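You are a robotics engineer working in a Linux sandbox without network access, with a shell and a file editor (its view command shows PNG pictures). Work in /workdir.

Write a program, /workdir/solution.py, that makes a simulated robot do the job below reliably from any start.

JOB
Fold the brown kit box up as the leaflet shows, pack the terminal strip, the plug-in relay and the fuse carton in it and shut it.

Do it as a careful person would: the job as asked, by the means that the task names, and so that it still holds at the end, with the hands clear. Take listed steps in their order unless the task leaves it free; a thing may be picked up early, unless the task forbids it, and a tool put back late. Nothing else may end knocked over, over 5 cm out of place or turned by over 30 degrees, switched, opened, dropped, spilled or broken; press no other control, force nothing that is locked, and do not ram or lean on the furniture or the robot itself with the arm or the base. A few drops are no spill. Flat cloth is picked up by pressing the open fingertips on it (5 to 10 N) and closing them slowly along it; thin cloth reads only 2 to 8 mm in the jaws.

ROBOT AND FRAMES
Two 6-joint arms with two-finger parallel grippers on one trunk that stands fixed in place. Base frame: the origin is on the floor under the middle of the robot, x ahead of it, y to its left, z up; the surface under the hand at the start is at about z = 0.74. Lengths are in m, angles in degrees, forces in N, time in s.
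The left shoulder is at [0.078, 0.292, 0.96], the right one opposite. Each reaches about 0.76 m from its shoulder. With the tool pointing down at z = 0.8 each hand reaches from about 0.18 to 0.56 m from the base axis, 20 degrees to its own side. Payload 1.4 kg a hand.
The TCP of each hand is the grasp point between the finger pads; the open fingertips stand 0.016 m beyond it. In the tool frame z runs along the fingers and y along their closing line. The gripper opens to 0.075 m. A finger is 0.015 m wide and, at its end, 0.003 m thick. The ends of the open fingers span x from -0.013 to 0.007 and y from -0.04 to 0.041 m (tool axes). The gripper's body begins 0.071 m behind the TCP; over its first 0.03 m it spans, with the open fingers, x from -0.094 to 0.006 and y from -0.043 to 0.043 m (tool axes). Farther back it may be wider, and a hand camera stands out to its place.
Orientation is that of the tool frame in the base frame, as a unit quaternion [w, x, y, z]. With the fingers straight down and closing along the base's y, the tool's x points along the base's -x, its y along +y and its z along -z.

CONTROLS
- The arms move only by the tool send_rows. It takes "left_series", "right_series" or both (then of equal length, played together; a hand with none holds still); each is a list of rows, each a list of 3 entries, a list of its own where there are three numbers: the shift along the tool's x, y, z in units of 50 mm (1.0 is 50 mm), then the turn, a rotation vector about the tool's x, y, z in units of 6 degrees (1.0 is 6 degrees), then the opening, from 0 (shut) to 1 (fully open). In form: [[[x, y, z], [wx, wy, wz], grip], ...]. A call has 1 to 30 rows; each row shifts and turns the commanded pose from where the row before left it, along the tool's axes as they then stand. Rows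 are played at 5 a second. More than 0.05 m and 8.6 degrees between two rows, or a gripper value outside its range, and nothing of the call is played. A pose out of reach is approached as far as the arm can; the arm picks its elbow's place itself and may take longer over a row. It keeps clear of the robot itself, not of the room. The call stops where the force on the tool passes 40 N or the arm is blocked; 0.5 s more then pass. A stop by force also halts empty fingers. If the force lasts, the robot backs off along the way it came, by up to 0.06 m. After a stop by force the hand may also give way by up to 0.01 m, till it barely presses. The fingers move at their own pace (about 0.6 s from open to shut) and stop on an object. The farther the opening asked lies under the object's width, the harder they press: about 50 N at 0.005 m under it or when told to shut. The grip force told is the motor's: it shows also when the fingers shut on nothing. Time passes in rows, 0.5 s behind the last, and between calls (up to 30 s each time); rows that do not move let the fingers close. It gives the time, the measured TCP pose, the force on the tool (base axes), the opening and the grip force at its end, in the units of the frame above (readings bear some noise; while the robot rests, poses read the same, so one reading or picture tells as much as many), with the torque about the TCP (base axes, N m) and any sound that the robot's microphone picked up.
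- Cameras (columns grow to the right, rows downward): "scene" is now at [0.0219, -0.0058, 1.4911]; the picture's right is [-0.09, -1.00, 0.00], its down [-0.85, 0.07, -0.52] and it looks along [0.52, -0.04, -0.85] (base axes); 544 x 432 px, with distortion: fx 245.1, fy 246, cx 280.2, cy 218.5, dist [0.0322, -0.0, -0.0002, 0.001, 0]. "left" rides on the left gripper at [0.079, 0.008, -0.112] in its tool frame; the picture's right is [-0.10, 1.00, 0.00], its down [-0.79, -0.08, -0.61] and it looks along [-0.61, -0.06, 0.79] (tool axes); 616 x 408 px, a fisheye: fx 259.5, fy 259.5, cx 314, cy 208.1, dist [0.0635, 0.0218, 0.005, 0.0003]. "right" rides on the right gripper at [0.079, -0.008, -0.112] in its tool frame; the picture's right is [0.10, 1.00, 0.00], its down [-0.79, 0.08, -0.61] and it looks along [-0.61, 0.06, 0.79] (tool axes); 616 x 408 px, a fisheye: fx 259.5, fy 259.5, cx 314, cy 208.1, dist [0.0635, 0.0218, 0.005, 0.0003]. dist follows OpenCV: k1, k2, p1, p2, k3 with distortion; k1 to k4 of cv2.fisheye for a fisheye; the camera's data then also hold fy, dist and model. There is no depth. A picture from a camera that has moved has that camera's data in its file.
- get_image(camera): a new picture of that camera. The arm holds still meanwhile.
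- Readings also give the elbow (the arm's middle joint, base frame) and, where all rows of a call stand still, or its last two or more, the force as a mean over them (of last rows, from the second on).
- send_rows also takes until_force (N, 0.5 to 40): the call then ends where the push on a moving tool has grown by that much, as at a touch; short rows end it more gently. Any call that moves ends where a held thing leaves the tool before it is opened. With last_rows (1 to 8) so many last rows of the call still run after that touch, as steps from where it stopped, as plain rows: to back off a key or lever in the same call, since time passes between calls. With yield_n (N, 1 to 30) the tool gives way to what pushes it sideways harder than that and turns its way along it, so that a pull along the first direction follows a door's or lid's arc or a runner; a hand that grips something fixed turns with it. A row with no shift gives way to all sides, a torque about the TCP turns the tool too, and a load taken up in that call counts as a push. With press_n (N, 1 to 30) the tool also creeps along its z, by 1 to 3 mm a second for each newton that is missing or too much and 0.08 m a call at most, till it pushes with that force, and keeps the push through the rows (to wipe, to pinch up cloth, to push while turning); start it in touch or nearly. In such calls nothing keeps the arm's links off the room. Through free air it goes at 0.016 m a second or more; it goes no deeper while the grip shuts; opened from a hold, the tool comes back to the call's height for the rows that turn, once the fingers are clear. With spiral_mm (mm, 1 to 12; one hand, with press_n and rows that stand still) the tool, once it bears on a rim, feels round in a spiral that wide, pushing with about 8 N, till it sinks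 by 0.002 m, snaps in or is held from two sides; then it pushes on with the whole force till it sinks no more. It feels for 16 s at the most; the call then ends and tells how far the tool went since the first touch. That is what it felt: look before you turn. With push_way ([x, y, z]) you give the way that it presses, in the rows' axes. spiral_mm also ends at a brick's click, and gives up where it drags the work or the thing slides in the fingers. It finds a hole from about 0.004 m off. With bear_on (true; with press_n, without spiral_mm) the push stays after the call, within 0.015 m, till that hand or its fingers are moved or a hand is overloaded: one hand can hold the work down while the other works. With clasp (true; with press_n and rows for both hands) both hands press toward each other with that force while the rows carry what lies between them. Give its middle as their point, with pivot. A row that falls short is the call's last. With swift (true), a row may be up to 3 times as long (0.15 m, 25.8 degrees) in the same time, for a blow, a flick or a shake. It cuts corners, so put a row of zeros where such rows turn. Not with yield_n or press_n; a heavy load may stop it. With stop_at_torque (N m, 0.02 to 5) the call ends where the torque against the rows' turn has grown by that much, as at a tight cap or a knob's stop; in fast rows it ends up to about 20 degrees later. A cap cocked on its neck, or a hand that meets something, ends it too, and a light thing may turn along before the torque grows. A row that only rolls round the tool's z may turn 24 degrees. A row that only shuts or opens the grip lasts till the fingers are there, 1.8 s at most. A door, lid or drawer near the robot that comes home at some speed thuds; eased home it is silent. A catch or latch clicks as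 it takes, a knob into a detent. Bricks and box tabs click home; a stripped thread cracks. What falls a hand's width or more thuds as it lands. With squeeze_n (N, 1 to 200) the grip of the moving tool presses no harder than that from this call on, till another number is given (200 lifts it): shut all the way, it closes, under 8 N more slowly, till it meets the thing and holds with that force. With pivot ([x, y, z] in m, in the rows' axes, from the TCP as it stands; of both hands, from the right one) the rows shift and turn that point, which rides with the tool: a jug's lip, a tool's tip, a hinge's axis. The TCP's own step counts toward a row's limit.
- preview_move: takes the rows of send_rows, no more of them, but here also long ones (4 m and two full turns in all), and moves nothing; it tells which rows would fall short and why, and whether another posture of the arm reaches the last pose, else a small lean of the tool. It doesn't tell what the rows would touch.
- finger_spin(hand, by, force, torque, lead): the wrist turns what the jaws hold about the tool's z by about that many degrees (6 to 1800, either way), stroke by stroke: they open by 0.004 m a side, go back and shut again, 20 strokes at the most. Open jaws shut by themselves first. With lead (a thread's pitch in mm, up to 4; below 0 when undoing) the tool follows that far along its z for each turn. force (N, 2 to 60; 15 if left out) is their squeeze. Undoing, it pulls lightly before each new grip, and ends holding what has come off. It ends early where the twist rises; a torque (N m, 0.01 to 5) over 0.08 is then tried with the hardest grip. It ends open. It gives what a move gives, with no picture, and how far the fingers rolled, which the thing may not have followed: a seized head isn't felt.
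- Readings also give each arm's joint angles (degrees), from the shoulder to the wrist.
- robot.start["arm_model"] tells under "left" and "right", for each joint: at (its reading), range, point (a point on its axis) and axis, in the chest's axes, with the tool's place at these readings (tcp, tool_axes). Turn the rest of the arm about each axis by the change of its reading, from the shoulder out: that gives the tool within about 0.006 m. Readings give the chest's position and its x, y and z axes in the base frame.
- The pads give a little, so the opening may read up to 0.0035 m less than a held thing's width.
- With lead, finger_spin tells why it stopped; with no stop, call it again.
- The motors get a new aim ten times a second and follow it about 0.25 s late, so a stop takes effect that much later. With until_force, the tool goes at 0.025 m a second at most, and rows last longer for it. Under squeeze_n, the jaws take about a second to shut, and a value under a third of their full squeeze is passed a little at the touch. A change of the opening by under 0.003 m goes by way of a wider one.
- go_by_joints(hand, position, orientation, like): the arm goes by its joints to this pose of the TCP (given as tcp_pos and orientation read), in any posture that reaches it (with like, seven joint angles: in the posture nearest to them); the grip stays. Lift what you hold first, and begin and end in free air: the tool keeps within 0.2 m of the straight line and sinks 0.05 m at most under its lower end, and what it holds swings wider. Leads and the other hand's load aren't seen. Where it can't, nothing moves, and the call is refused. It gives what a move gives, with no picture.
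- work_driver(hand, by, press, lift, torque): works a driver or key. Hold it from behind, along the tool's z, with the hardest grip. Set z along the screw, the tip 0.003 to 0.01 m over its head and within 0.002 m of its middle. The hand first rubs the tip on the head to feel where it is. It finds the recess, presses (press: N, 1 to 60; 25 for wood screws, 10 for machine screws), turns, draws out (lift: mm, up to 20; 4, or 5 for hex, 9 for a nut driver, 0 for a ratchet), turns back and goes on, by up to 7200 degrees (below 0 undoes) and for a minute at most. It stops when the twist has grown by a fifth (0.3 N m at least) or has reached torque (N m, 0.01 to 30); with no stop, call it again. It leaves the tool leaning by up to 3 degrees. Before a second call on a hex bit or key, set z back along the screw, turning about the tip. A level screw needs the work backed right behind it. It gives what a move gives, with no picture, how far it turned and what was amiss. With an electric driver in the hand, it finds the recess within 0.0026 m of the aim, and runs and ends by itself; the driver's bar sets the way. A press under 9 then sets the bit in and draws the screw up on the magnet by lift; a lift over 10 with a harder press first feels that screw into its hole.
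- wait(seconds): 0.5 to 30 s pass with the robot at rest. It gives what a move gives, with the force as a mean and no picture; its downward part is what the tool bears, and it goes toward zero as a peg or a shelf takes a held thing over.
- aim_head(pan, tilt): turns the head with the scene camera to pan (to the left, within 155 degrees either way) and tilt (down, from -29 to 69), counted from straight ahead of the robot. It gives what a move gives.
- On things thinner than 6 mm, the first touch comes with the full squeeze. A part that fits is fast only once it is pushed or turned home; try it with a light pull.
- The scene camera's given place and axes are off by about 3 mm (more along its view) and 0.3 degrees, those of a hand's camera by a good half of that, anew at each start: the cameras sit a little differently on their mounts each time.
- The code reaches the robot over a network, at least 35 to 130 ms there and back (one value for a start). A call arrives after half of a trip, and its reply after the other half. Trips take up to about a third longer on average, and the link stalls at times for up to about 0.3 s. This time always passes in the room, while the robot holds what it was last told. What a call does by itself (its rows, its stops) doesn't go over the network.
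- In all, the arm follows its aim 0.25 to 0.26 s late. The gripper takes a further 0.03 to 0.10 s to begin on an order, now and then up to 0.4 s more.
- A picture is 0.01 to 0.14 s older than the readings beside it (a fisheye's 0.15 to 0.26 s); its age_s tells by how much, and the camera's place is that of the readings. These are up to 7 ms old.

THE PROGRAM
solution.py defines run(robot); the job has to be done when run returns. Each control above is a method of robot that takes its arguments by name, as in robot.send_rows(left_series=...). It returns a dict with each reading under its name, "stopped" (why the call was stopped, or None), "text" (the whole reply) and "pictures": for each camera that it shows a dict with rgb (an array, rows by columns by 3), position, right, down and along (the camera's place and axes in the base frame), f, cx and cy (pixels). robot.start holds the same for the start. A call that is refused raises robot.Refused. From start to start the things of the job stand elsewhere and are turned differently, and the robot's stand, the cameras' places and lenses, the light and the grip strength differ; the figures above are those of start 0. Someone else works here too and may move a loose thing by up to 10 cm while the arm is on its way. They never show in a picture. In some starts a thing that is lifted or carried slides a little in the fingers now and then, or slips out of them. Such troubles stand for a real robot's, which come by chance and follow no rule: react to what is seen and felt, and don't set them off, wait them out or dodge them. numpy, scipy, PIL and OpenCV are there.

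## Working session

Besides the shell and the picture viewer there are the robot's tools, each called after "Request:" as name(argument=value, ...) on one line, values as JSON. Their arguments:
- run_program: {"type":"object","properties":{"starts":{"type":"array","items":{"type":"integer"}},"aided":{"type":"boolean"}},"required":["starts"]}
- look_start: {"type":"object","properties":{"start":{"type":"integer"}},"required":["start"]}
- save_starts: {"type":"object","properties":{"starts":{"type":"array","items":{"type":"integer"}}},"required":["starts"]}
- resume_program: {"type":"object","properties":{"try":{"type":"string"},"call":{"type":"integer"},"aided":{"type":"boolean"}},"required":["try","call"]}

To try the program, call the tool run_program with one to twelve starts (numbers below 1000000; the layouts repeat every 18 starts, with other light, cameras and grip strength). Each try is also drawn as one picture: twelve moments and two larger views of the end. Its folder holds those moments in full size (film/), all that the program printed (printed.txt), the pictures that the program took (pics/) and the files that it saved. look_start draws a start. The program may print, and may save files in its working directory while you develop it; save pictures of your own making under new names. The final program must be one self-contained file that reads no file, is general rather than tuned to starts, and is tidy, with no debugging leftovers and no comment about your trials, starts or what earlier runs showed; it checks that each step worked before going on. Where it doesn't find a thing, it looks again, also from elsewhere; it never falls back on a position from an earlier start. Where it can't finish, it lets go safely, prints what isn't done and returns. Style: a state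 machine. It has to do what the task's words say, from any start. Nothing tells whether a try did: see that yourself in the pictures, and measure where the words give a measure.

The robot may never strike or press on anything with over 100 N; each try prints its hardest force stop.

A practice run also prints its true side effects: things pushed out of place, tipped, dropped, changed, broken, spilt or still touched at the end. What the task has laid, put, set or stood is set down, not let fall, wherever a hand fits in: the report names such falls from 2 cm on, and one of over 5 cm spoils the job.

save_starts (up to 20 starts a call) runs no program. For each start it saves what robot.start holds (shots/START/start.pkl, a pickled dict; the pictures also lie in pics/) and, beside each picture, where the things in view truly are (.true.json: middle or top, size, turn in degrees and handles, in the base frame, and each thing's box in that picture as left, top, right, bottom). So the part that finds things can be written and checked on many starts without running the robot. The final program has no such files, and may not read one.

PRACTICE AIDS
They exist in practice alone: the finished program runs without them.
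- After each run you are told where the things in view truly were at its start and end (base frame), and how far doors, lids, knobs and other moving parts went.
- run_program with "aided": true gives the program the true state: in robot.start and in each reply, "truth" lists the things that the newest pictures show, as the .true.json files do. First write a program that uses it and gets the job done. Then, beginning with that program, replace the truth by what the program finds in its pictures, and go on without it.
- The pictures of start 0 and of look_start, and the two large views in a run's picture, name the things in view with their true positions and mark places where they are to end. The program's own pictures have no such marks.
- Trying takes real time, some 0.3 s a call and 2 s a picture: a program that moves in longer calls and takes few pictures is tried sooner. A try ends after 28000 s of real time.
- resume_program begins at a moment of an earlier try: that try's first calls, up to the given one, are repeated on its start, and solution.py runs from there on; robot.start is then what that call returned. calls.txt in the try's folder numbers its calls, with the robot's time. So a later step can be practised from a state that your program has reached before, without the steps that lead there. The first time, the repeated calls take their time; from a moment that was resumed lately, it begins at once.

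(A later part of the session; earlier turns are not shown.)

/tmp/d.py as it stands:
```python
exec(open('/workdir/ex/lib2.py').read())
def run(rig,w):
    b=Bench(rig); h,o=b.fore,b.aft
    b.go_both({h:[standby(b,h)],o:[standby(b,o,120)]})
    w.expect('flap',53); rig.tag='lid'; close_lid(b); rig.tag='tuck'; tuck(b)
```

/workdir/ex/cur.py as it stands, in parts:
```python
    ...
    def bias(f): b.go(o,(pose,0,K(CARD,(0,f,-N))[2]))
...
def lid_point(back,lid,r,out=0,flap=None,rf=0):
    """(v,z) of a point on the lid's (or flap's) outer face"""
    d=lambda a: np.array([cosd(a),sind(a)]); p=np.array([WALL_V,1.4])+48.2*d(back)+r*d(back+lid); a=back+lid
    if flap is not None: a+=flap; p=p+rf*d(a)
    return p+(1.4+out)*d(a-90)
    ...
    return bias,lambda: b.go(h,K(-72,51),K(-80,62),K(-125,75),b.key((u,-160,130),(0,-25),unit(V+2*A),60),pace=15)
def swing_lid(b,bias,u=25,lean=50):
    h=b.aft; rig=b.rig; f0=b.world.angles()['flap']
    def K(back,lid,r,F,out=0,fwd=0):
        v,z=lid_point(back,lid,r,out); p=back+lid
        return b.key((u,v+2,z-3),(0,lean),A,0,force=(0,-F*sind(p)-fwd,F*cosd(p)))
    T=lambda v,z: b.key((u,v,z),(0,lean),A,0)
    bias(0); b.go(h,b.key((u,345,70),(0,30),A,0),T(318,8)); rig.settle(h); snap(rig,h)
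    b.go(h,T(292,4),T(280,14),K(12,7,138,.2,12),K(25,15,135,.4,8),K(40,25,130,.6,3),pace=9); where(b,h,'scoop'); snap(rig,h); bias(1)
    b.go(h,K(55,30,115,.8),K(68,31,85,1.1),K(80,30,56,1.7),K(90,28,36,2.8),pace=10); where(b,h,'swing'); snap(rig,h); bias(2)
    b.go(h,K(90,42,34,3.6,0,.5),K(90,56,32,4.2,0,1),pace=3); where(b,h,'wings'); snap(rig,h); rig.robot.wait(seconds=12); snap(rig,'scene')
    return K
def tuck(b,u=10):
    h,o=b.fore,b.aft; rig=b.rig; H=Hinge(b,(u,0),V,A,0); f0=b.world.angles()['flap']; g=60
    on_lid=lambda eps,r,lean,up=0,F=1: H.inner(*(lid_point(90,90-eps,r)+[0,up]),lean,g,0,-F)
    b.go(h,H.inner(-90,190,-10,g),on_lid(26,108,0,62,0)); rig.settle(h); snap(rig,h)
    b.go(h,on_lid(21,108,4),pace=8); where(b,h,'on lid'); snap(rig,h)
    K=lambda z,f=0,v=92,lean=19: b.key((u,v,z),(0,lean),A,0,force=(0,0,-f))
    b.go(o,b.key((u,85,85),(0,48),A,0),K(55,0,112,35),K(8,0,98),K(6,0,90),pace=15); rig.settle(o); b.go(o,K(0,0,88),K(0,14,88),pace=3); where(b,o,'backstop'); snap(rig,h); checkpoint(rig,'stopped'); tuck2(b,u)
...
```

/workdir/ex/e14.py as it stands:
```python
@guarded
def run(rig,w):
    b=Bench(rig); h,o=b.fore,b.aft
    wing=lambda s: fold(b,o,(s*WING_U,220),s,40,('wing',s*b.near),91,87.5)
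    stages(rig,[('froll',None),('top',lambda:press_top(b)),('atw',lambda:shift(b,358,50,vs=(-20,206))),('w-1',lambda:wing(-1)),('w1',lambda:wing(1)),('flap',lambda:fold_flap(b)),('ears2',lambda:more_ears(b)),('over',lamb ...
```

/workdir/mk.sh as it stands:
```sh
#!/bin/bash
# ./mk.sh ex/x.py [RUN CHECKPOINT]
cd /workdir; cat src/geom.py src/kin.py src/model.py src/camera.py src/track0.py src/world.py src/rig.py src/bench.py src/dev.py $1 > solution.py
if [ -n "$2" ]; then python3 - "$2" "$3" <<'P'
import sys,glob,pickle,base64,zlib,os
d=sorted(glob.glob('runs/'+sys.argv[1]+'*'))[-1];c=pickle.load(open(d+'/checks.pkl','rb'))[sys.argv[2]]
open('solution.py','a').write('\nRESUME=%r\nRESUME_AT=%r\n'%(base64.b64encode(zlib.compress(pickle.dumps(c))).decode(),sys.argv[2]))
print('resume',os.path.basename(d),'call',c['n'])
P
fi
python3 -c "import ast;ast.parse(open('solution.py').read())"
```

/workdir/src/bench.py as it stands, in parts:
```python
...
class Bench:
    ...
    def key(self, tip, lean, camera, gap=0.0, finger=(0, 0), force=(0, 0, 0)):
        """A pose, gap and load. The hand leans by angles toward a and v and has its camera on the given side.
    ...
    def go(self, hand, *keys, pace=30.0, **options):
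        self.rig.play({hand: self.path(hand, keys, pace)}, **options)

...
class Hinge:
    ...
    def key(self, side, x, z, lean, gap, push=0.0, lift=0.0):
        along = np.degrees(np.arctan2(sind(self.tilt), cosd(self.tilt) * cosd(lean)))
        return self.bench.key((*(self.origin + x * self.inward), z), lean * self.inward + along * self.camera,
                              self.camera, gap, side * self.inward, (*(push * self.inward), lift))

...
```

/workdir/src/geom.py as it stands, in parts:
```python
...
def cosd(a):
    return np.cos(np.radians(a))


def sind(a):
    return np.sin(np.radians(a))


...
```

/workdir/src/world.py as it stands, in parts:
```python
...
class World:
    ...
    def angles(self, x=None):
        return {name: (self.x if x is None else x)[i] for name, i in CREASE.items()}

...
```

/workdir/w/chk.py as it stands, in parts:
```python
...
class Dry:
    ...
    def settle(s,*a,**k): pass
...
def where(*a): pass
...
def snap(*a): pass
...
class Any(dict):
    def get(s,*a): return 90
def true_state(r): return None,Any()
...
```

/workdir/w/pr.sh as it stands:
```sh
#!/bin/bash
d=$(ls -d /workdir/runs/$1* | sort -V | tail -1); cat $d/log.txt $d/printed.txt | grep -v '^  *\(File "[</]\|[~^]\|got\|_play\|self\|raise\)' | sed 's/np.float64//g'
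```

```bash
cd /workdir; w/pr.sh | cut -c1-200
```

```text
#521 pin left tip [  1.1 -79.7  50.6] off [ 1.1 -2.7 -1.4] gap 0.0 q [ 7 44 97 37 47  3]
#525 astride right tip [-50.5  87.4  32.6] off [-0.   0.1  1.6] gap 36.1 q [32 62 55 62 90 26]
#526 shut right tip [-50.4  87.1  32.7] off [ 0.1 -0.6  1.7] gap 2.2 q [32 62 55 62 90 26]
#527 swept right tip [-76.9  40.   33.1] off [-1.2  0.7  2.1] gap 2.2 q [ 32  61  56  62  90 106]
#528  right truth ([0.403, 0.051, 0.742], 174.0, 0) {'front': 89.5, 'top': 79.7, 'inner': 99.3, 's+': 89.2, 'be+': 82.8, 's-': 90.0, 'be-': 157.9, 'w-': 90.6}
#533  right truth ([0.403, 0.051, 0.741], 174.0, 0) {'fe+': 89.6, 'be-': 94.7}
#539 astride right tip [60.1 80.9 32. ] off [-0.1 -1.3  1. ] gap 36.1 q [41 41 94 44 90 55]
#540 shut right tip [59.  83.2 30.6] off [-0.9  0.6 -0.4] gap 2.2 q [41 41 94 43 90 55]
#541 swept right tip [80.6 46.9 32. ] off [ 1.2 -1.6  1. ] gap 2.2 q [52 48 81 50 90 -9]
#542  right truth ([0.403, 0.051, 0.741], 174.0, 0) {'be+': 157.2, 'w+': 95.5}
#547  right truth ([0.403, 0.051, 0.742], 174.0, 0) {'be+': 94.4}
== checkpoint ears2 at call 551
#557 held left tip [ 22.3 -74.4  51.9] off [ 2.3 -2.4 -0.6] gap 49.6 q [  7  33 116  29  59  93]
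#560  right truth ([0.403, 0.051, 0.741], 174.0, 0) {'flap': 52.4}
#561 scoop right tip [ 19.8 180.7 150.4] off [-5.2  1.3  2.8] gap 0.0 q [  6  16 120  28  41  19]
#562  right truth ([0.405, 0.053, 0.741], 174.0, 0) {'front': 90.5, 'lid': 63.2}
#564 swing right tip [22.9 60.5 90.6] off [-2.1 -7.3  9.3] gap 0.0 q [ 24  30 120  -3  47  42]
#565  right truth ([0.405, 0.053, 0.741], 174.0, 0) {'back': 2.8, 'lid': 124.6, 'be+': 158.4, 'w+': 105.0, 'be-': 162.3, 'w-': 102.1}
#567 wings right tip [23.1 50.6 77.1] off [-1.9 -7.2  9.1] gap 0.0 q [ 25  33 119  -7  48  44]
#568  right truth ([0.405, 0.053, 0.741], 174.0, 0) {'back': 12.0, 'lid': 126.8, 'be+': 164.9, 'be-': 167.7}
#570  scene truth ([0.405, 0.053, 0.741], 174.0, 0) {}
#572  right truth ([0.405, 0.053, 0.741], 174.0, 0) {'front': 89.5}
== checkpoint over at call 572
#576  left truth ([0.405, 0.053, 0.741], 174.0, 0) {}
#577 on lid left tip [ 10.5 -19.6  92.6] off [ 0.5 -0.8  2.8] gap 59.4 q [29 41 79 60 92 25]
#578  left truth ([0.405, 0.053, 0.741], 174.0, 0) {'back': 16.1, 'flap': 77.2, 'be+': 166.4}
#584 backstop right tip [ 12.2 109.4  -1.4] off [ 2.2 21.4 -2.4] gap 0.0 q [ 29  43 101  26  79  37]
#585  left truth ([0.407, 0.071, 0.741], 174.0, 0) {'back': 0.9, 'lid': 124.6, 'be+': 158.2, 'w+': 103.9}
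== checkpoint stopped at call 585
#586 tuck left tip [  8.5 -58.2  88.3] off [-1.5 15.8 -3.1] gap 59.6 q [27 38 85 52 80 22]
#587  left truth ([0.407, 0.077, 0.741], 175.0, 0) {'back': 3.0, 'lid': 93.4, 'flap': 52.9, 'be+': 99.7, 'w+': 95.6, 'w-': 90.9}
#588 tuck left tip [  7.1 -31.3  80.4] off [-2.9 34.6  1.1] gap 59.6 q [27 38 87 47 72 23]
#589  left truth ([0.407, 0.078, 0.741], 175.0, 0) {'be-': 101.3}
#590 tuck left tip [  8.3 -35.8  64.6] off [-1.7 33.8  8.3] gap 59.6 q [23 37 93 40 64 19]
#591  left truth ([0.407, 0.078, 0.741], 175.0, 0) {'lid': 92.7}
#592 home left tip [ 10.8 -61.   43.5] off [  0.8 -23.   -7.8] gap 74.2 q [22 40 93 45 89 17]
#593  left truth ([0.409, 0.101, 0.789], 175.0, 36) {'top': 86.4, 'inner': 92.8, 'lid': 76.8}
#597  left truth ([0.407, 0.099, 0.741], 174.0, 0) {'back': 0.0, 'lid': 69.1}
#599  left truth ([0.407, 0.099, 0.741], 174.0, 0) {}
== checkpoint tuck at call 599
```

```bash
cd /workdir; python3 - <<'E'
s=open('ex/lib2.py').read()
i=s.index('def swing_lid(');j=s.index('def tuck(')
s=s[:i]+'''def touch(b,u,p,a,lean,force=(0,0)):
    """shut fingertips against a face that runs at angle a through p=(v,z)"""
    n=np.array([sind(a),-cosd(a)]); v,z=p+3*n*abs(n@[-cosd(lean),sind(lean)])
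    return b.key((u,v,z-3*sind(lean)),(0,lean),A,0,force=(0,*force))
def swing_lid(b,bias,u=25,lean=56):
    h=b.aft; rig=b.rig; f0=b.world.angles()['flap']
    def F(p,rf=None,out=0):
        return touch(b,u,lid_point(.57*p,.43*p,153,out,f0,rf or 14+p/30),p+f0,lean-p/10,.7*min(p/40,1)*np.array([-sind(p+15),cosd(p+15)]))
    b.go(h,b.key((u,345,70),(0,30),A,0),b.key((u,316,9),(0,lean),A,0)); rig.settle(h); snap(rig,h)
    b.go(h,F(0,12,2),*[F(p) for p in range(4,53,8)],pace=12); where(b,h,'scoop'); snap(rig,h); bias(1)
    b.go(h,*[F(p) for p in range(60,111,10)],pace=14); where(b,h,'swing'); snap(rig,h); rig.robot.wait(seconds=8)
    b.go(h,*[F(p) for p in range(100,49,-10)],F(44,None,14),pace=25); snap(rig,h); snap(rig,'scene'); an=true_state(rig)[1]; b0,l0=an['back'],an['lid']
    def K(back,lid,r,N,out=0,fwd=0):
        p=back+lid; return touch(b,u,lid_point(back,lid,r,out),p,min(lean,50+(110-p)/8),(-N*sind(p)-fwd,N*cosd(p)))
    b.go(h,K(b0,l0,150,0,45),K(b0,l0,40,0,34)); rig.settle(h); snap(rig,h)
    b.go(h,K(b0,l0,32,0,2),K(b0+12,l0+1,32,.8),K(62,l0+4,32,1.4),K(78,l0+7,32,2),K(90,l0+12,32,2.6),pace=6); where(b,h,'upright'); snap(rig,h); bias(2)
    b.go(h,K(90,46,32,3.2,0,.5),K(90,56,32,3.8,0,1),pace=3); where(b,h,'wings'); snap(rig,h); rig.robot.wait(seconds=12); snap(rig,'scene')
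'''+s[j:]
s=s.replace("snap(rig,'scene'); an=true_state(rig)[1]; b0,l0=an['back'],an['lid']","an=true_state(rig)[1]; b0,l0=(min(an.get(k,90),d) for k,d in (('back',32),('lid',23)))")
open('ex/lib2.py','w').write(s)
E
python3 w/chk.py /tmp/d.py "[(403,51,174),(380,50,180)]"; cat ex/lib2.py ex/e14.py > ex/cur.py; ./mk.sh ex/cur.py 058 ears2
```

```text
(403, 51, 174)
   tuck hands 62 [ 10. -49.  92.]
(380, 50, 180)
   tuck hands 62 [ 10. -49.  92.]
resume 058_start1 call 551
```

Request:
resume_program(try="058_start1", call=551, aided=true)

```text
start 1: the program ran to its end; ended at 1062 s after 52 calls; force stops 0; side effects: kit box lid is still touched; picture: runs/059_start1/film.png
truly, at the start (base frame, m): brown kit box middle [0.376, 0.073, 0.741], turned -179.0 degrees; terminal strip middle [0.473, 0.29, 0.75], turned 171.0 degrees; brown kit box inside top [0.376, 0.071, 0.743], turned -179.0 degrees; plug-in relay middle [0.428, 0.355, 0.75], turned -50.0 degrees; fuse carton middle [0.4, -0.413, 0.75], turned -79.0 degrees; brown kit box right back ear middle [0.263, -0.035, 0.741], turned to 0.0 degrees (shut 90.0, open 0.0); brown kit box right lid wing middle [0.275, -0.139, 0.741], turned to 0.0 degrees (shut 90.0, open 0.0); brown kit box back wall middle [0.378, -0.033, 0.741], turned to -0.0 degrees (shut 90.0, open 0.0); brown kit box lid middle [0.38, -0.134, 0.741], turned to 0.0 degrees (shut 90.0, open 0.0); brown kit box right side middle [0.26, 0.07, 0.741], turned to 0.0 degrees (shut 90.0, open 0.0); brown kit box lid flap middle [0.382, -0.23, 0.741], turned to 0.0 degrees (shut 90.0, open 0.0); brown kit box left lid wing middle [0.486, -0.134, 0.741], turned to 0.0 degrees (shut 90.0, open 0.0); brown kit box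 left back ear middle [0.493, -0.03, 0.741], turned to 0.0 degrees (shut 90.0, open 0.0); brown kit box right front ear middle [0.258, 0.178, 0.741], turned to -0.0 degrees (shut 90.0, open 0.0); brown kit box left side middle [0.491, 0.075, 0.741], turned to 0.0 degrees (shut 90.0, open 0.0); brown kit box front wall middle [0.373, 0.178, 0.741], turned to -0.0 degrees (shut 90.0, open 0.0)
truly, at the end (base frame, m): brown kit box middle [0.405, 0.069, 0.741], turned 173.0 degrees; terminal strip middle [0.473, 0.29, 0.75], turned 171.0 degrees; plug-in relay middle [0.428, 0.355, 0.75], turned -50.0 degrees; fuse carton middle [0.4, -0.413, 0.75], turned -79.0 degrees; brown kit box lid flap middle [0.411, 0.125, 0.876], turned to 37.6 degrees (shut 90.0, open 0.0); brown kit box wall top middle [0.414, 0.147, 0.79], turned to 80.3 degrees (shut 90.0, open 0.0); brown kit box lid middle [0.402, 0.043, 0.833], turned to 62.5 degrees (shut 90.0, open 0.0); brown kit box inner wall middle [0.413, 0.143, 0.767], turned to 98.8 degrees (shut 90.0, open 0.0); brown kit box front wall middle [0.414, 0.15, 0.766], turned to 89.5 degrees (shut 90.0, open 0.0); brown kit box right lid wing middle [0.319, 0.066, 0.82], turned to 95.4 degrees (shut 90.0, open 0.0); brown kit box right front ear middle [0.352, 0.154, 0.766], turned to 89.6 degrees (shut 90.0, open 0.0); brown kit box back wall middle [0.395, -0.016, 0.765], turned to 82.3 degrees (shut 90.0, open 0.0); brown kit box left lid wing middle [0.49, 0.047, 0.82], turned to 90.5 degrees (shut 90.0, open 0.0); brown kit box right back ear middle [0.332, -0.002, 0.766], turned to 89.0 degrees (shut 90.0, open 0.0); brown kit box right side middle [0.314, 0.079, 0.766], turned to 89.2 degrees (shut 90.0, open 0.0); leaflet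 middle [0.673, 0.026, 0.873], turned -86.0 degrees
truly, parts that move: brown kit box right back ear turns from 90 (shut) to 0 (open) degrees: 0 at the start, 0 to 157.5 on the way, 89 at the end; brown kit box right lid wing turns from 90 (shut) to 0 (open) degrees: 0 at the start, 0 to 95.6 on the way, 95.4 at the end; brown kit box back wall turns from 90 (shut) to 0 (open) degrees: -0 at the start, -0 to 90.7 on the way, 82.3 at the end; brown kit box lid turns from 90 (shut) to 0 (open) degrees: 0 at the start, 0 to 87.8 on the way, 62.5 at the end; brown kit box right side turns from 90 (shut) to 0 (open) degrees: 0 at the start, 0 to 89.3 on the way, 89.2 at the end; brown kit box lid flap turns from 90 (shut) to 0 (open) degrees: 0 at the start, 0 to 70.3 on the way, 37.6 at the end; brown kit box left lid wing turns from 90 (shut) to 0 (open) degrees: 0 at the start, 0 to 90.6 on the way, 90.5 at the end; brown kit box left back ear turns from 90 (shut) to 0 (open) degrees: 0 at the start, 0 to 157.9 on the way, 94.9 at the end
```

```bash
cd /workdir; w/pr.sh | cut -c1-200
```

```text
#559 held left tip [ 21.6 -73.8  52.2] off [ 1.6 -1.8 -0.3] gap 49.6 q [  7  33 116  29  59  93]
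#561  right truth ([0.403, 0.051, 0.741], 174.0, 0) {'front': 89.6, 'top': 79.9, 'inner': 99.1, 'flap': 52.4, 's+': 89.3, 'be+': 94.4, 'w+': 95.5, 's-': 89.7, 'be-': 94.6, 'w-': 90.6}
#562 scoop right tip [ 21.8 216.7 161.7] off [-3.2  0.5  0. ] gap 0.0 q [ -1  16 117  39  39   9]
#563  right truth ([0.403, 0.051, 0.742], 174.0, 0) {'lid': 14.4, 'flap': 56.0, 'fe+': 89.6}
#565 swing right tip [ 22.3  31.2 204.3] off [-2.7 -4.   8.3] gap 0.0 q [ 29  20 102  26  53  46]
#566  right truth ([0.403, 0.051, 0.741], 174.0, 0) {'front': 90.4, 'back': 90.7, 'lid': 13.7, 'flap': 57.4}
#569  right truth ([0.403, 0.051, 0.741], 174.0, 0) {'lid': 0.2, 'flap': 52.7}
#572  right truth ([0.403, 0.051, 0.741], 174.0, 0) {'back': 42.7}
#573 upright right tip [26.  77.7 80.5] off [ 1.   0.3 -1. ] gap 0.0 q [ 22  30 122  -3  46  40]
#574  right truth ([0.403, 0.051, 0.741], 174.0, 0) {'back': 90.7, 'lid': 6.9}
#576 wings right tip [26.6 55.9 69.5] off [ 1.6 -0.2  0.3] gap 0.0 q [ 26  32 117   1  53  43]
#577  right truth ([0.403, 0.051, 0.741], 174.0, 0) {'lid': 50.0}
#579  scene truth ([0.403, 0.051, 0.741], 174.0, 0) {'lid': 51.4}
#581  right truth ([0.403, 0.052, 0.741], 174.0, 0) {'front': 89.5, 'lid': 50.8}
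== checkpoint over at call 581
#584  left truth ([0.403, 0.053, 0.741], 174.0, 0) {}
#585 on lid left tip [  9.2 -20.5  90.7] off [-0.8 -1.7  0.9] gap 59.4 q [29 42 78 61 92 25]
#586  left truth ([0.403, 0.05, 0.741], 174.0, 0) {'lid': 69.7}
#588 backstop right tip [10.8 90.9 -3. ] off [ 0.8  2.9 -4. ] gap 0.0 q [ 30  44 100  24  76  38]
#589  left truth ([0.403, 0.05, 0.741], 174.0, 0) {}
== checkpoint stopped at call 589
#590 tuck left tip [  9.2 -68.3  89.1] off [-0.8  5.7 -2.3] gap 59.6 q [26 38 84 54 82 22]
#591  left truth ([0.401, 0.045, 0.742], 174.0, 0) {'back': 87.3, 'lid': 72.1, 'flap': 70.3}
#592 tuck left tip [  9.2 -60.4  79.7] off [-0.8  5.5  0.3] gap 60.2 q [26 38 87 50 78 22]
#593  left truth ([0.402, 0.045, 0.741], 174.0, 0) {'lid': 80.9, 'flap': 66.5}
#594 tuck left tip [  8.4 -62.8  64.3] off [-1.6  6.8  7.9] gap 59.9 q [22 37 93 43 70 19]
#595  left truth ([0.402, 0.045, 0.741], 174.0, 0) {'lid': 87.8, 'flap': 41.9, 'be+': 92.3}
#596 home left tip [  9.6 -32.   55. ] off [-0.4  6.   3.7] gap 75.0 q [22 40 92 45 81 18]
#597  left truth ([0.402, 0.051, 0.741], 174.0, 0) {'back': 90.6, 'lid': 86.9, 'flap': 22.8}
#601  left truth ([0.405, 0.069, 0.741], 173.0, 0) {'back': 82.4, 'lid': 62.9, 'flap': 37.5, 'be+': 89.0}
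#603  left truth ([0.405, 0.069, 0.741], 173.0, 0) {}
== checkpoint tuck at call 603
```

```bash
cd /workdir; ls; ls src ex w; wc -l src/* ex/lib2.py ex/e14.py; cat mk.sh
```

```text
ex
mk.sh
pics
runs
shots
solution.py
src
start0
w
ex:
cur.py
e1.py
e10.py
e11.py
e11b.py
e12.py
e13.py
e14.py
e15.py
e2.py
e3.py
e4.py
e5.py
e6.py
e7.py
e8.py
e9.py
lib1.py
lib2.py

src:
bench.py
camera.py
dev.py
geom.py
kin.py
model.py
rig.py
track0.py
world.py

w:
ba.py
cal1.py
cal_004.pkl
cal_exp.py
cam.py
chk.py
fing.py
hand.py
id1.py
kin1.py
leaf.png
lib0.py
m.png
mont.py
p1.py
p2.py
p3.py
poses.json
pr.sh
t1.py
t2.py
t3.py
t4.py
tools.py
top.py
zoom.py
   67 src/bench.py
   47 src/camera.py
  170 src/dev.py
   81 src/geom.py
   63 src/kin.py
  105 src/model.py
  144 src/rig.py
   84 src/track0.py
  117 src/world.py
  201 ex/lib2.py
    5 ex/e14.py
 1084 total
#!/bin/bash
# ./mk.sh ex/x.py [RUN CHECKPOINT]
cd /workdir; cat src/geom.py src/kin.py src/model.py src/camera.py src/track0.py src/world.py src/rig.py src/bench.py src/dev.py $1 > solution.py
if [ -n "$2" ]; then python3 - "$2" "$3" <<'P'
import sys,glob,pickle,base64,zlib,os
d=sorted(glob.glob('runs/'+sys.argv[1]+'*'))[-1];c=pickle.load(open(d+'/checks.pkl','rb'))[sys.argv[2]]
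open('solution.py','a').write('\nRESUME=%r\nRESUME_AT=%r\n'%(base64.b64encode(zlib.compress(pickle.dumps(c))).decode(),sys.argv[2]))
print('resume',os.path.basename(d),'call',c['n'])
P
fi
python3 -c "import ast;ast.parse(open('solution.py').read())"
```

```bash
cd /workdir; cat ex/lib2.py
```

```text
def standby(b,h,v=0,gap=75,z=110): return b.key((0,v+b.own[h][1]*150,z),15*b.own[h],b.own[h],gap)
def pin(b,h,p,lean,N=15,side=(0,0),camera=None,gap=0):
    K=lambda z,f=(0,0,0): b.key((*p,z),lean,b.own[h] if camera is None else camera,gap,force=f)
    b.go(h,K(90),K(10)); b.go(h,K(2),K(CARD,(*side,-N)),pace=4); where(b,h,'pin')
    return lambda: b.go(h,K(CARD),K(100))
def prise(b,h,H,L,a0,N=23,steps=None,P=2):
    rig=b.rig; d=70-L*cosd(a0); top=L*sind(a0); k=int(top>4); S=(13,11)[k]; steps=steps or ((4,10,16,21),(5,13,20,26,31))[k]
    def K(lean,g,P,sh=0):
        k=H.inner(min(d,g+2-L*cosd(a0)),CARD,lean,g,P,-N); k[2][4]*=1-2*sh; return k
    b.go(h,H.inner(d-2,top+28,-4,75)); rig.settle(h); rig.look(h)
    b.go(h,H.inner(d+1,9,-4,75),pace=8); rig.settle(h)
    b.go(h,H.inner(d,2,-4,75),K(-4,75,0,.2),pace=3)
    rig.arms[h].gap=0
    b.go(h,with_gap(K(-3,68,P,.2),0),rest=3,squeeze_n=S); g=rig.gap(h); out=[g]
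    for i,l in enumerate(steps):
        b.go(h,with_gap(K(l,g,P),0),pace=2,squeeze_n=S-.5*(i+1)*(i>0)); out.append(rig.gap(h))
        if rig.gap(h)<out[-2]-10: break
    print('prise',np.array(out)); rig.arms[h].gap=rig.gap(h)
    b.go(h,H.inner(d,CARD,l*.5,75,0,-N),H.inner(d,CARD,0,75),H.inner(d-3,60,-4,75),pace=12); truth_fix(rig,h)
def bite(H,L,a,lean,e,down=2,push=0,at=(0,0)):
    s=min(a-lean,90)
    x=-L*cosd(a)-1.4*sind(a)-e*sind(lean); z=0.4+L*sind(a)-1.4*cosd(a)-e*cosd(lean)
    g=(e*cosd(s)+CARD)/sind(s); k=H.outer(x+at[0],max(z+at[1],0),lean,min(75,g),push,-down)
    return with_gap(k,float(np.clip(g-6,0,75)))
def grab(b,h,H,L,a0,at=(0,0)):
    rig=b.rig; l0=np.clip(a0-33,-20,-4); ez=at[1]+L*sind(a0); e=min(ez/cosd(l0),0.55*L); x0=at[0]-L*cosd(a0)-1.4*sind(a0)-e*sind(l0); z0=max(ez-e*cosd(l0)-1,0)
    g0=min(75,(e*cosd(a0-l0)+CARD)/sind(a0-l0)+18)
    b.go(h,H.outer(x0-8,ez+24,l0,g0)); rig.settle(h); rig.look(h)
    b.go(h,H.outer(x0-8,z0+4,l0,g0),pace=8); rig.settle(h)
    f=-3*(z0<1)
    b.go(h,H.outer(x0-7,z0,l0,g0,0,f),H.outer(x0,z0,l0,g0-14,0,f),pace=4,squeeze_n=50); where(b,h,f'bite e {e:.1f} lean {l0:.0f}')
    return l0,e
def moved(k,dx): return shifted(k[0],dx*X),k[1],k[2]
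def clamp(b,h,H,L,a0,peak,hold,station=None):
    rig=b.rig; l0,e=grab(b,h,H,L,a0); top=peak if e>16.5 else min(peak,110,30+4.5*e)
    d=station-b.world.x[0] if station and top>120 else 0
    b.go(h,*[moved(bite(H,L,a,max(l0,a-90),e),d*np.clip((a-85)/40,0,1)) for a in list(np.arange(a0+5,top,8))+[top]],pace=6,rest=1); where(b,h,f'top {top:.0f}')
    rig.robot.wait(seconds=hold if top>120 else 3); snap(rig,h)
    back=0.63*top
    b.go(h,*[moved(bite(H,L,a,max(l0,a-90),e,1),d) for a in np.linspace(top,back,7)[1:]],pace=9); where(b,h,'back')
    b.world.x[0]+=d; l1=max(l0,back-90); x1=-(L-e)*cosd(back)-12-e*max(cosd(back),0)
    b.go(h,H.outer(x1,L*sind(back)-e,l1,45),H.outer(x1,L+25,l1,45),pace=12); truth_fix(rig,h)
def fold(b,h,origin,s,L,name,goal,least):
    near=s>0; peak=(goal+5.4)/.63; Hh=lambda t:Hinge(b,origin,-s*A,b.own[h],t)
    for i in range(9):
        a=b.world.angles()[name]
        if a>least: break
        if L*sind(a)<14: prise(b,h,Hh(0),L,a); continue
        if near and a>62: stroke(b,h,Hh(16),L,a,peak+2.5,P=3)
        else: clamp(b,h,Hh(20),L,a,122 if near else peak,15,None if near else 400)
        if b.world.angles()[name]>78: peak+=(goal-b.world.angles()[name])/.63
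    b.go(h,standby(b,h,0 if h==b.fore else 120))
def ear(b,h,s,t,top,hold=15):
    rig=b.rig; name=('front ear' if t<0 else 'back ear',s*b.near); side=b.world.angles()['side',s*b.near]; out=38/np.tan(np.radians(side)); r=42 if s<0 else 32; z0=31
    e0=b.world.angles()[name]; th0=max(25 if s>0 else 0,int(e0))
    way=lambda th: np.array([-s*sind(th),t*cosd(th)])
    def K(th,gap,z=z0,du=0,hand=None,f=0):
        p=np.array([s*(SIDE_U+du),t*EAR_V])+r*way(th)
        return b.key((*p,z),(0,0),-s*way(th if hand is None else hand),gap,force=(*(f*way(th+90)),0))
    b.go(h,K(e0,36,72,out,th0)); rig.settle(h); rig.look(h)
    b.go(h,K(e0,36,z0,out,th0),pace=15); where(b,h,'astride')
    b.go(h,K(th0,0,z0,out/2),rest=2,squeeze_n=50); where(b,h,'shut')
    b.go(h,*[K(th,0,f=th/top*.8) for th in range(th0+15,top-5,15)],K(top,0,f=.8),pace=10); where(b,h,'swept'); snap(rig,h); rig.robot.wait(seconds=hold)
    back=.63*top-3
    b.go(h,*[K(th,0) for th in np.linspace(top,back,4)[1:]],pace=12); b.go(h,K(back,30),rest=1); b.go(h,K(back,30,75)); truth_fix(rig,h)
def ears(b,t):
    h,o=(b.fore,b.aft) if t<0 else (b.aft,b.fore); rig=b.rig
    b.go(h,standby(b,h,t*60,30))
    free=pin(b,o,(0,-t*108),28*b.own[o],18,camera=A)
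    for s in (-1,1): ear(b,h,s,t,146 if t<0 else 158)
    free(); b.go_both({b.fore:[standby(b,b.fore)],b.aft:[standby(b,b.aft,120)]})
def chain(a,t): return np.array([54.8-48.1*cosd(a)-6.7*cosd(a+t),48.1*sind(a)+6.7*sind(a+t)])
def brace(b,o,p,lean,N,camera=A):
    K=lambda z,f=(0,0,0): b.key((*p,z),lean*b.own[o],camera,0,force=f)
    b.go(o,K(90),K(10)); b.go(o,K(2),K(CARD,(0,0,-N)),pace=4); pose=b.rig.arms[o].aim
    def bias(f): b.go(o,(pose,0,K(CARD,(0,f,-N))[2]))
    return bias,lambda: b.go(o,(pose,0,K(0)[2]),(shifted(pose,95*Z),0,K(0)[2]))
def raise_front(b,hold=30):
    h,o=b.fore,b.aft; rig=b.rig; an=b.world.angles(); L=46.2; u=14
    bias,free=brace(b,o,(20,60),38,19)
    at=chain(an['front'],an['top']); p0=an['front']+an['top']+an['inner']; H=Hinge(b,(u,-INNER_V),V,A,0)
    l0,e=grab(b,h,H,L,p0,at)
    keys=[]
    for a,p,f,dn in ((2,p0+8,0,1),(6,p0+18,0,1),(14,45,.5,0),(24,58,1,0),(38,70,1.8,0),(54,82,2.8,0),(68,92,3.6,0),(80,102,4.2,0),(91,113,4.8,1)):
        keys.append(bite(H,L,p,max(l0,p-90),e,dn,f,chain(a,(p-a)*.7)))
    for i,j,f in ((0,4,2),(4,7,3),(7,9,4)): bias(-f); b.go(h,*keys[i:j],pace=7); where(b,h,'front'); snap(rig,h)
    rig.robot.wait(seconds=hold); snap(rig,h); bias(-3)
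    back=[bite(H,L,p,max(l0,p-90),e,0,f,chain(a,(p-a)*.7)) for a,p,f in ((80,97,4),(68,85,2),(55,72,0))]
    b.go(h,*back,pace=9); k=back[-1]; b.go(h,with_gap(k,40),rest=1); b.go(h,(shifted(k[0],40*Z),40,NO_LOAD)); free(); truth_fix(rig,h)
def roll_front(b):
    h,o=b.fore,b.aft; rig=b.rig; an=b.world.angles(); u=12
    bias,free=brace(b,o,(20,60),38,19); H=Hinge(b,(u,-WALL_V),V,A,0)
    def K(a,p,lean,f,dn,off=0,r=33):
        x,z=chain(a,min((p-a)*.65,100))+[-54.8,1.4]+r*np.array([-cosd(p),sind(p)])-(1.4+off)*np.array([sind(p),cosd(p)])
        return H.inner(x,z,lean,50 if p<165 else (x+1.4+35*cosd(a))/cosd(lean),f,-dn)
    a0=an['front']; p0=a0+an['top']+an['inner']
    k=K(a0,p0,-40,0,0,18); b.go(h,(shifted(k[0],40*Z-30*b.world.box()[:3,1]),50,k[2]),k); rig.settle(h); rig.look(h); bias(-2)
    for keys in ([K(a0,p0,-40,0,0,3),K(a0+8,p0+12,-40,.6,0),K(70,100,-40,1.2,0),K(78,120,-40,1.6,1)],
                 [K(81,145,-40,1.6,2.5),K(82,165,-36,1.3,4.5),K(83,180,-26,1,6)],
                 [K(84,195,-14,.5,8),K(85,210,-5,0,8)],[K(87,225,0,0,8),K(89,240,0,0,6)],
                 [K(90,255,0,0,4),with_gap(K(90,270,0,0,2),0)]):
        b.go(h,*keys,pace=6,rest=1); where(b,h,'roll')
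    checkpoint(rig,'squeezed'); home(b,free)
def home(b,free):
    h=b.fore; rig=b.rig; H=Hinge(b,(12,-WALL_V),V,A,0)
    for S in (28,20,14,10):
        b.go(h,with_gap(H.inner(8,15,0,9,0,-18),0),rest=4,squeeze_n=S); where(b,h,f'S {S} '+str(rig.reply[h+'_gripper_force'])); snap(rig,h)
    b.go(h,H.inner(8,15,0,9)); b.go(h,H.inner(20,16,0,36),rest=2); snap(rig,h); b.go(h,H.inner(20,90,0,36)); free(); truth_fix(rig,h)
def stages(rig,items,stop=None):
    names=[n for n,f in items]; at=globals().get('RESUME_AT')
    for n,f in items[names.index(at)+1 if at in names else 0:]:
        f(); checkpoint(rig,n)
        if n==stop: break
def shift(b,x,y,yaw=180,vs=(-105,206),N=6):
    rig=b.rig; w=b.world; goal=frame(turn(Z,yaw),(x,y,740))
    def G(B,z,f=0):
        out={}
        for h,v in zip((b.fore,b.aft),vs):
            k=b.key((0,v,z),10*b.own[h],unit(b.own[h]+.7*A)); way=unit(apply(goal,[0,v,0])-apply(w.box(),[0,v,0]))
            out[h]=[(B@inverse(w.box())@k[0],0,load_at(f*(.5*way-Z)))]
        return out
    B=w.box(); b.go_both(G(B,90)); b.go_both(G(B,10)); b.go_both({h:G(B,2)[h]+G(blend(B,goal,.03),CARD,N)[h] for h in HANDS},pace=4)
    b.go_both(G(goal,CARD,N),pace=8); b.go_both({h:G(goal,CARD)[h]+G(goal,90)[h] for h in HANDS})
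    w.reset(BOX,[x,y,yaw],[6,6,3]); b.go_both({b.fore:[standby(b,b.fore)],b.aft:[standby(b,b.aft,120)]}); truth_fix(rig,b.fore)
def span(d,L,a,lean):
    r=np.arange(0,L+.1,.25)[:,None]; p=r*[-cosd(a),sind(a)]+1.4*np.array([-sind(a),1-cosd(a)])-[d,CARD+3*sind(lean)]
    return (p@[-cosd(lean),sind(lean)])[p@[sind(lean),cosd(lean)]>=0].max()
def stroke(b,h,H,L,a0,peak,top=33,N=21,hold=15,P=0):
    rig=b.rig; d=min(L+7,68-L*cosd(a0))
    b.go(h,H.inner(d,L*sind(a0)+22,-2,75)); rig.settle(h); rig.look(h)
    b.go(h,H.inner(d,9,-2,75),pace=12); rig.settle(h)
    b.go(h,H.inner(d,2,-2,75),H.inner(d,CARD,-2,75,0,-N),pace=3); where(b,h,'pinned')
    keys=[]
    for a in np.linspace(a0,peak,12):
        lean=-2+(top+2)*np.clip((a-a0)/max(85-a0,40),0,1); keys.append(H.inner(d,CARD,lean,min(75,span(d,L,a,lean)-1.5*(a-a0)/(peak-a0)),P*min(1,(a-a0)/40),-N))
    b.go(h,*keys,pace=1,rest=2,squeeze_n=200)
    where(b,h,'bent'); print('asked',peak,keys[-1][1],rig.reply[h+'_gripper_force'],rig.reply[h+'_force']); rig.robot.wait(seconds=hold); snap(rig,h)
    b.go(h,H.inner(d,CARD,top*.6,75,0,-N*.6),H.inner(d,CARD,5,75),H.inner(d,L+25,0,75),pace=8); truth_fix(rig,h)

def press_top(b):
    h=b.fore; K=lambda z,f=0: b.key((0,-77.5,z),(0,0),A,0,force=(0,0,-f))
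    b.go(h,K(85)); b.rig.settle(h); b.rig.look(h); b.go(h,K(58),pace=8); b.rig.settle(h); b.go(h,K(52),K(51,20),pace=3,rest=2); where(b,h,'top'); snap(b.rig,h); b.go(h,K(52),K(100)); truth_fix(b.rig,h)
def fold_flap(b):
    h=b.aft; H=Hinge(b,(10,FLAP_V),-V,A,0); L=39
    for i in range(6):
        a=b.world.angles()['flap']
        if a>44: break
        if L*sind(a)<14: prise(b,h,H,L,a)
        else: clamp(b,h,H,L,a,98,3)
    b.go(h,standby(b,h,120))
def lid_point(back,lid,r,out=0,flap=None,rf=0):
    """(v,z) of a point on the lid's (or flap's) outer face"""
    d=lambda a: np.array([cosd(a),sind(a)]); p=np.array([WALL_V,1.4])+48.2*d(back)+r*d(back+lid); a=back+lid
    if flap is not None: a+=flap; p=p+rf*d(a)
    return p+(1.4+out)*d(a-90)
def hold_side(b,u=20):
    h=b.fore; K=lambda v,z,f=(0,0,0): b.key((u,v,z),(0,-30),V,50,force=f)
    b.go(h,b.key((u,-110,120),(0,-20),unit(V+A),50),K(-76,85)); b.rig.settle(h); b.rig.look(h); b.go(h,K(-72,57),pace=10); b.rig.settle(h); b.go(h,K(-72,50),K(-72,50,(0,0,-12)),pace=3); where(b,h,'held')
    bias=lambda f: b.go(h,K(-72,50,(0,f*.5,-12)))
    return bias,lambda: b.go(h,K(-72,51),K(-80,62),K(-125,75),b.key((u,-160,130),(0,-25),unit(V+2*A),60),pace=15)
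def touch(b,u,p,a,lean,force=(0,0)):
    """shut fingertips against a face that runs at angle a through p=(v,z)"""
    n=np.array([sind(a),-cosd(a)]); v,z=p+3*n*abs(n@[-cosd(lean),sind(lean)])
    return b.key((u,v,z-3*sind(lean)),(0,lean),A,0,force=(0,*force))
def swing_lid(b,bias,u=25,lean=56):
    h=b.aft; rig=b.rig; f0=b.world.angles()['flap']
    def F(p,rf=None,out=0):
        return touch(b,u,lid_point(.57*p,.43*p,153,out,f0,rf or 14+p/30),p+f0,lean-p/10,.7*min(p/40,1)*np.array([-sind(p+15),cosd(p+15)]))
    b.go(h,b.key((u,345,70),(0,30),A,0),b.key((u,316,9),(0,lean),A,0)); rig.settle(h); snap(rig,h)
    b.go(h,F(0,12,2),*[F(p) for p in range(4,53,8)],pace=12); where(b,h,'scoop'); snap(rig,h); bias(1)
    b.go(h,*[F(p) for p in range(60,111,10)],pace=14); where(b,h,'swing'); snap(rig,h); rig.robot.wait(seconds=8)
    b.go(h,*[F(p) for p in range(100,49,-10)],F(44,None,14),pace=25); snap(rig,h); an=true_state(rig)[1]; b0,l0=(min(an.get(k,90),d) for k,d in (('back',32),('lid',23)))
    def K(back,lid,r,N,out=0,fwd=0):
        p=back+lid; return touch(b,u,lid_point(back,lid,r,out),p,min(lean,50+(110-p)/8),(-N*sind(p)-fwd,N*cosd(p)))
    b.go(h,K(b0,l0,150,0,45),K(b0,l0,40,0,34)); rig.settle(h); snap(rig,h)
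    b.go(h,K(b0,l0,32,0,2),K(b0+12,l0+1,32,.8),K(62,l0+4,32,1.4),K(78,l0+7,32,2),K(90,l0+12,32,2.6),pace=6); where(b,h,'upright'); snap(rig,h); bias(2)
    b.go(h,K(90,46,32,3.2,0,.5),K(90,56,32,3.8,0,1),pace=3); where(b,h,'wings'); snap(rig,h); rig.robot.wait(seconds=12); snap(rig,'scene')
def tuck(b,u=10):
    h,o=b.fore,b.aft; rig=b.rig; H=Hinge(b,(u,0),V,A,0); f0=b.world.angles()['flap']; g=60
    on_lid=lambda eps,r,lean,up=0,F=1: H.inner(*(lid_point(90,90-eps,r)+[0,up]),lean,g,0,-F)
    b.go(h,H.inner(-90,190,-10,g),on_lid(26,108,0,62,0)); rig.settle(h); snap(rig,h)
    b.go(h,on_lid(21,108,4),pace=8); where(b,h,'on lid'); snap(rig,h)
    K=lambda z,f=0,v=92,lean=19: b.key((u,v,z),(0,lean),A,0,force=(0,0,-f))
    b.go(o,b.key((u,85,85),(0,48),A,0),K(55,0,112,35),K(8,0,98),K(6,0,90),pace=15); rig.settle(o); b.go(o,K(0,0,88),K(0,14,88),pace=3); where(b,o,'backstop'); snap(rig,h); checkpoint(rig,'stopped'); tuck2(b,u)
def tuck2(b,u=10):
    h,o=b.fore,b.aft; rig=b.rig; H=Hinge(b,(u,0),V,A,0); f0=b.world.angles()['flap']; g=60
    K=lambda z,f=0,v=92,lean=19: b.key((u,v,z),(0,lean),A,0,force=(0,0,-f))
    def F(eps,f,lean):
        v,z=lid_point(90,90-eps,153,0,f,26); n=3.4*max(f-f0,0)/26; c=f-eps
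        return H.outer(v,z,lean,g,n*sind(c),-n*cosd(c))
    for keys in ([F(26,f0,-1),F(25,f0+12,-3),F(24,80,-6)],[F(23,92,-8),F(21,104,-10)],[F(16,104,-14),F(12,102,-18)]):
        b.go(h,*keys,pace=4,rest=1); where(b,h,'tuck'); snap(rig,h)
    b.go(h,H.inner(-20,72,-12,g+8,0,-1),H.inner(-30,66,-8,75,0,-3),H.inner(-38,55,-6,75,0,-6),H.inner(-38,51,-6,75,0,-12),pace=4,rest=2); where(b,h,'home'); snap(rig,h); rig.robot.wait(seconds=15)
    b.go(o,K(0,0,88),K(30,0,115),K(110,0,150)); b.go(h,H.inner(-38,52,-6,75),H.inner(-38,130,0,75),pace=10); snap(rig,h); rig.robot.wait(seconds=10); snap(rig,h)
def close_lid(b):
    bias,free=hold_side(b); swing_lid(b,bias); free(); snap(b.rig,b.aft)
def more_ears(b):
    h=b.fore; K=lambda z,f=0: b.key((0,-77,z),(0,-42),A,0,force=(0,0,-f))
    b.go(h,K(90)); b.rig.settle(h); b.rig.look(h); b.go(h,K(56),pace=10); b.rig.settle(h); b.go(h,K(50),K(50,13),pace=3); where(b,h,'pin')
    for s in (-1,1): ear(b,b.aft,s,1,158)
    b.go(b.aft,standby(b,b.aft,120)); b.go(h,K(51),K(100))
```

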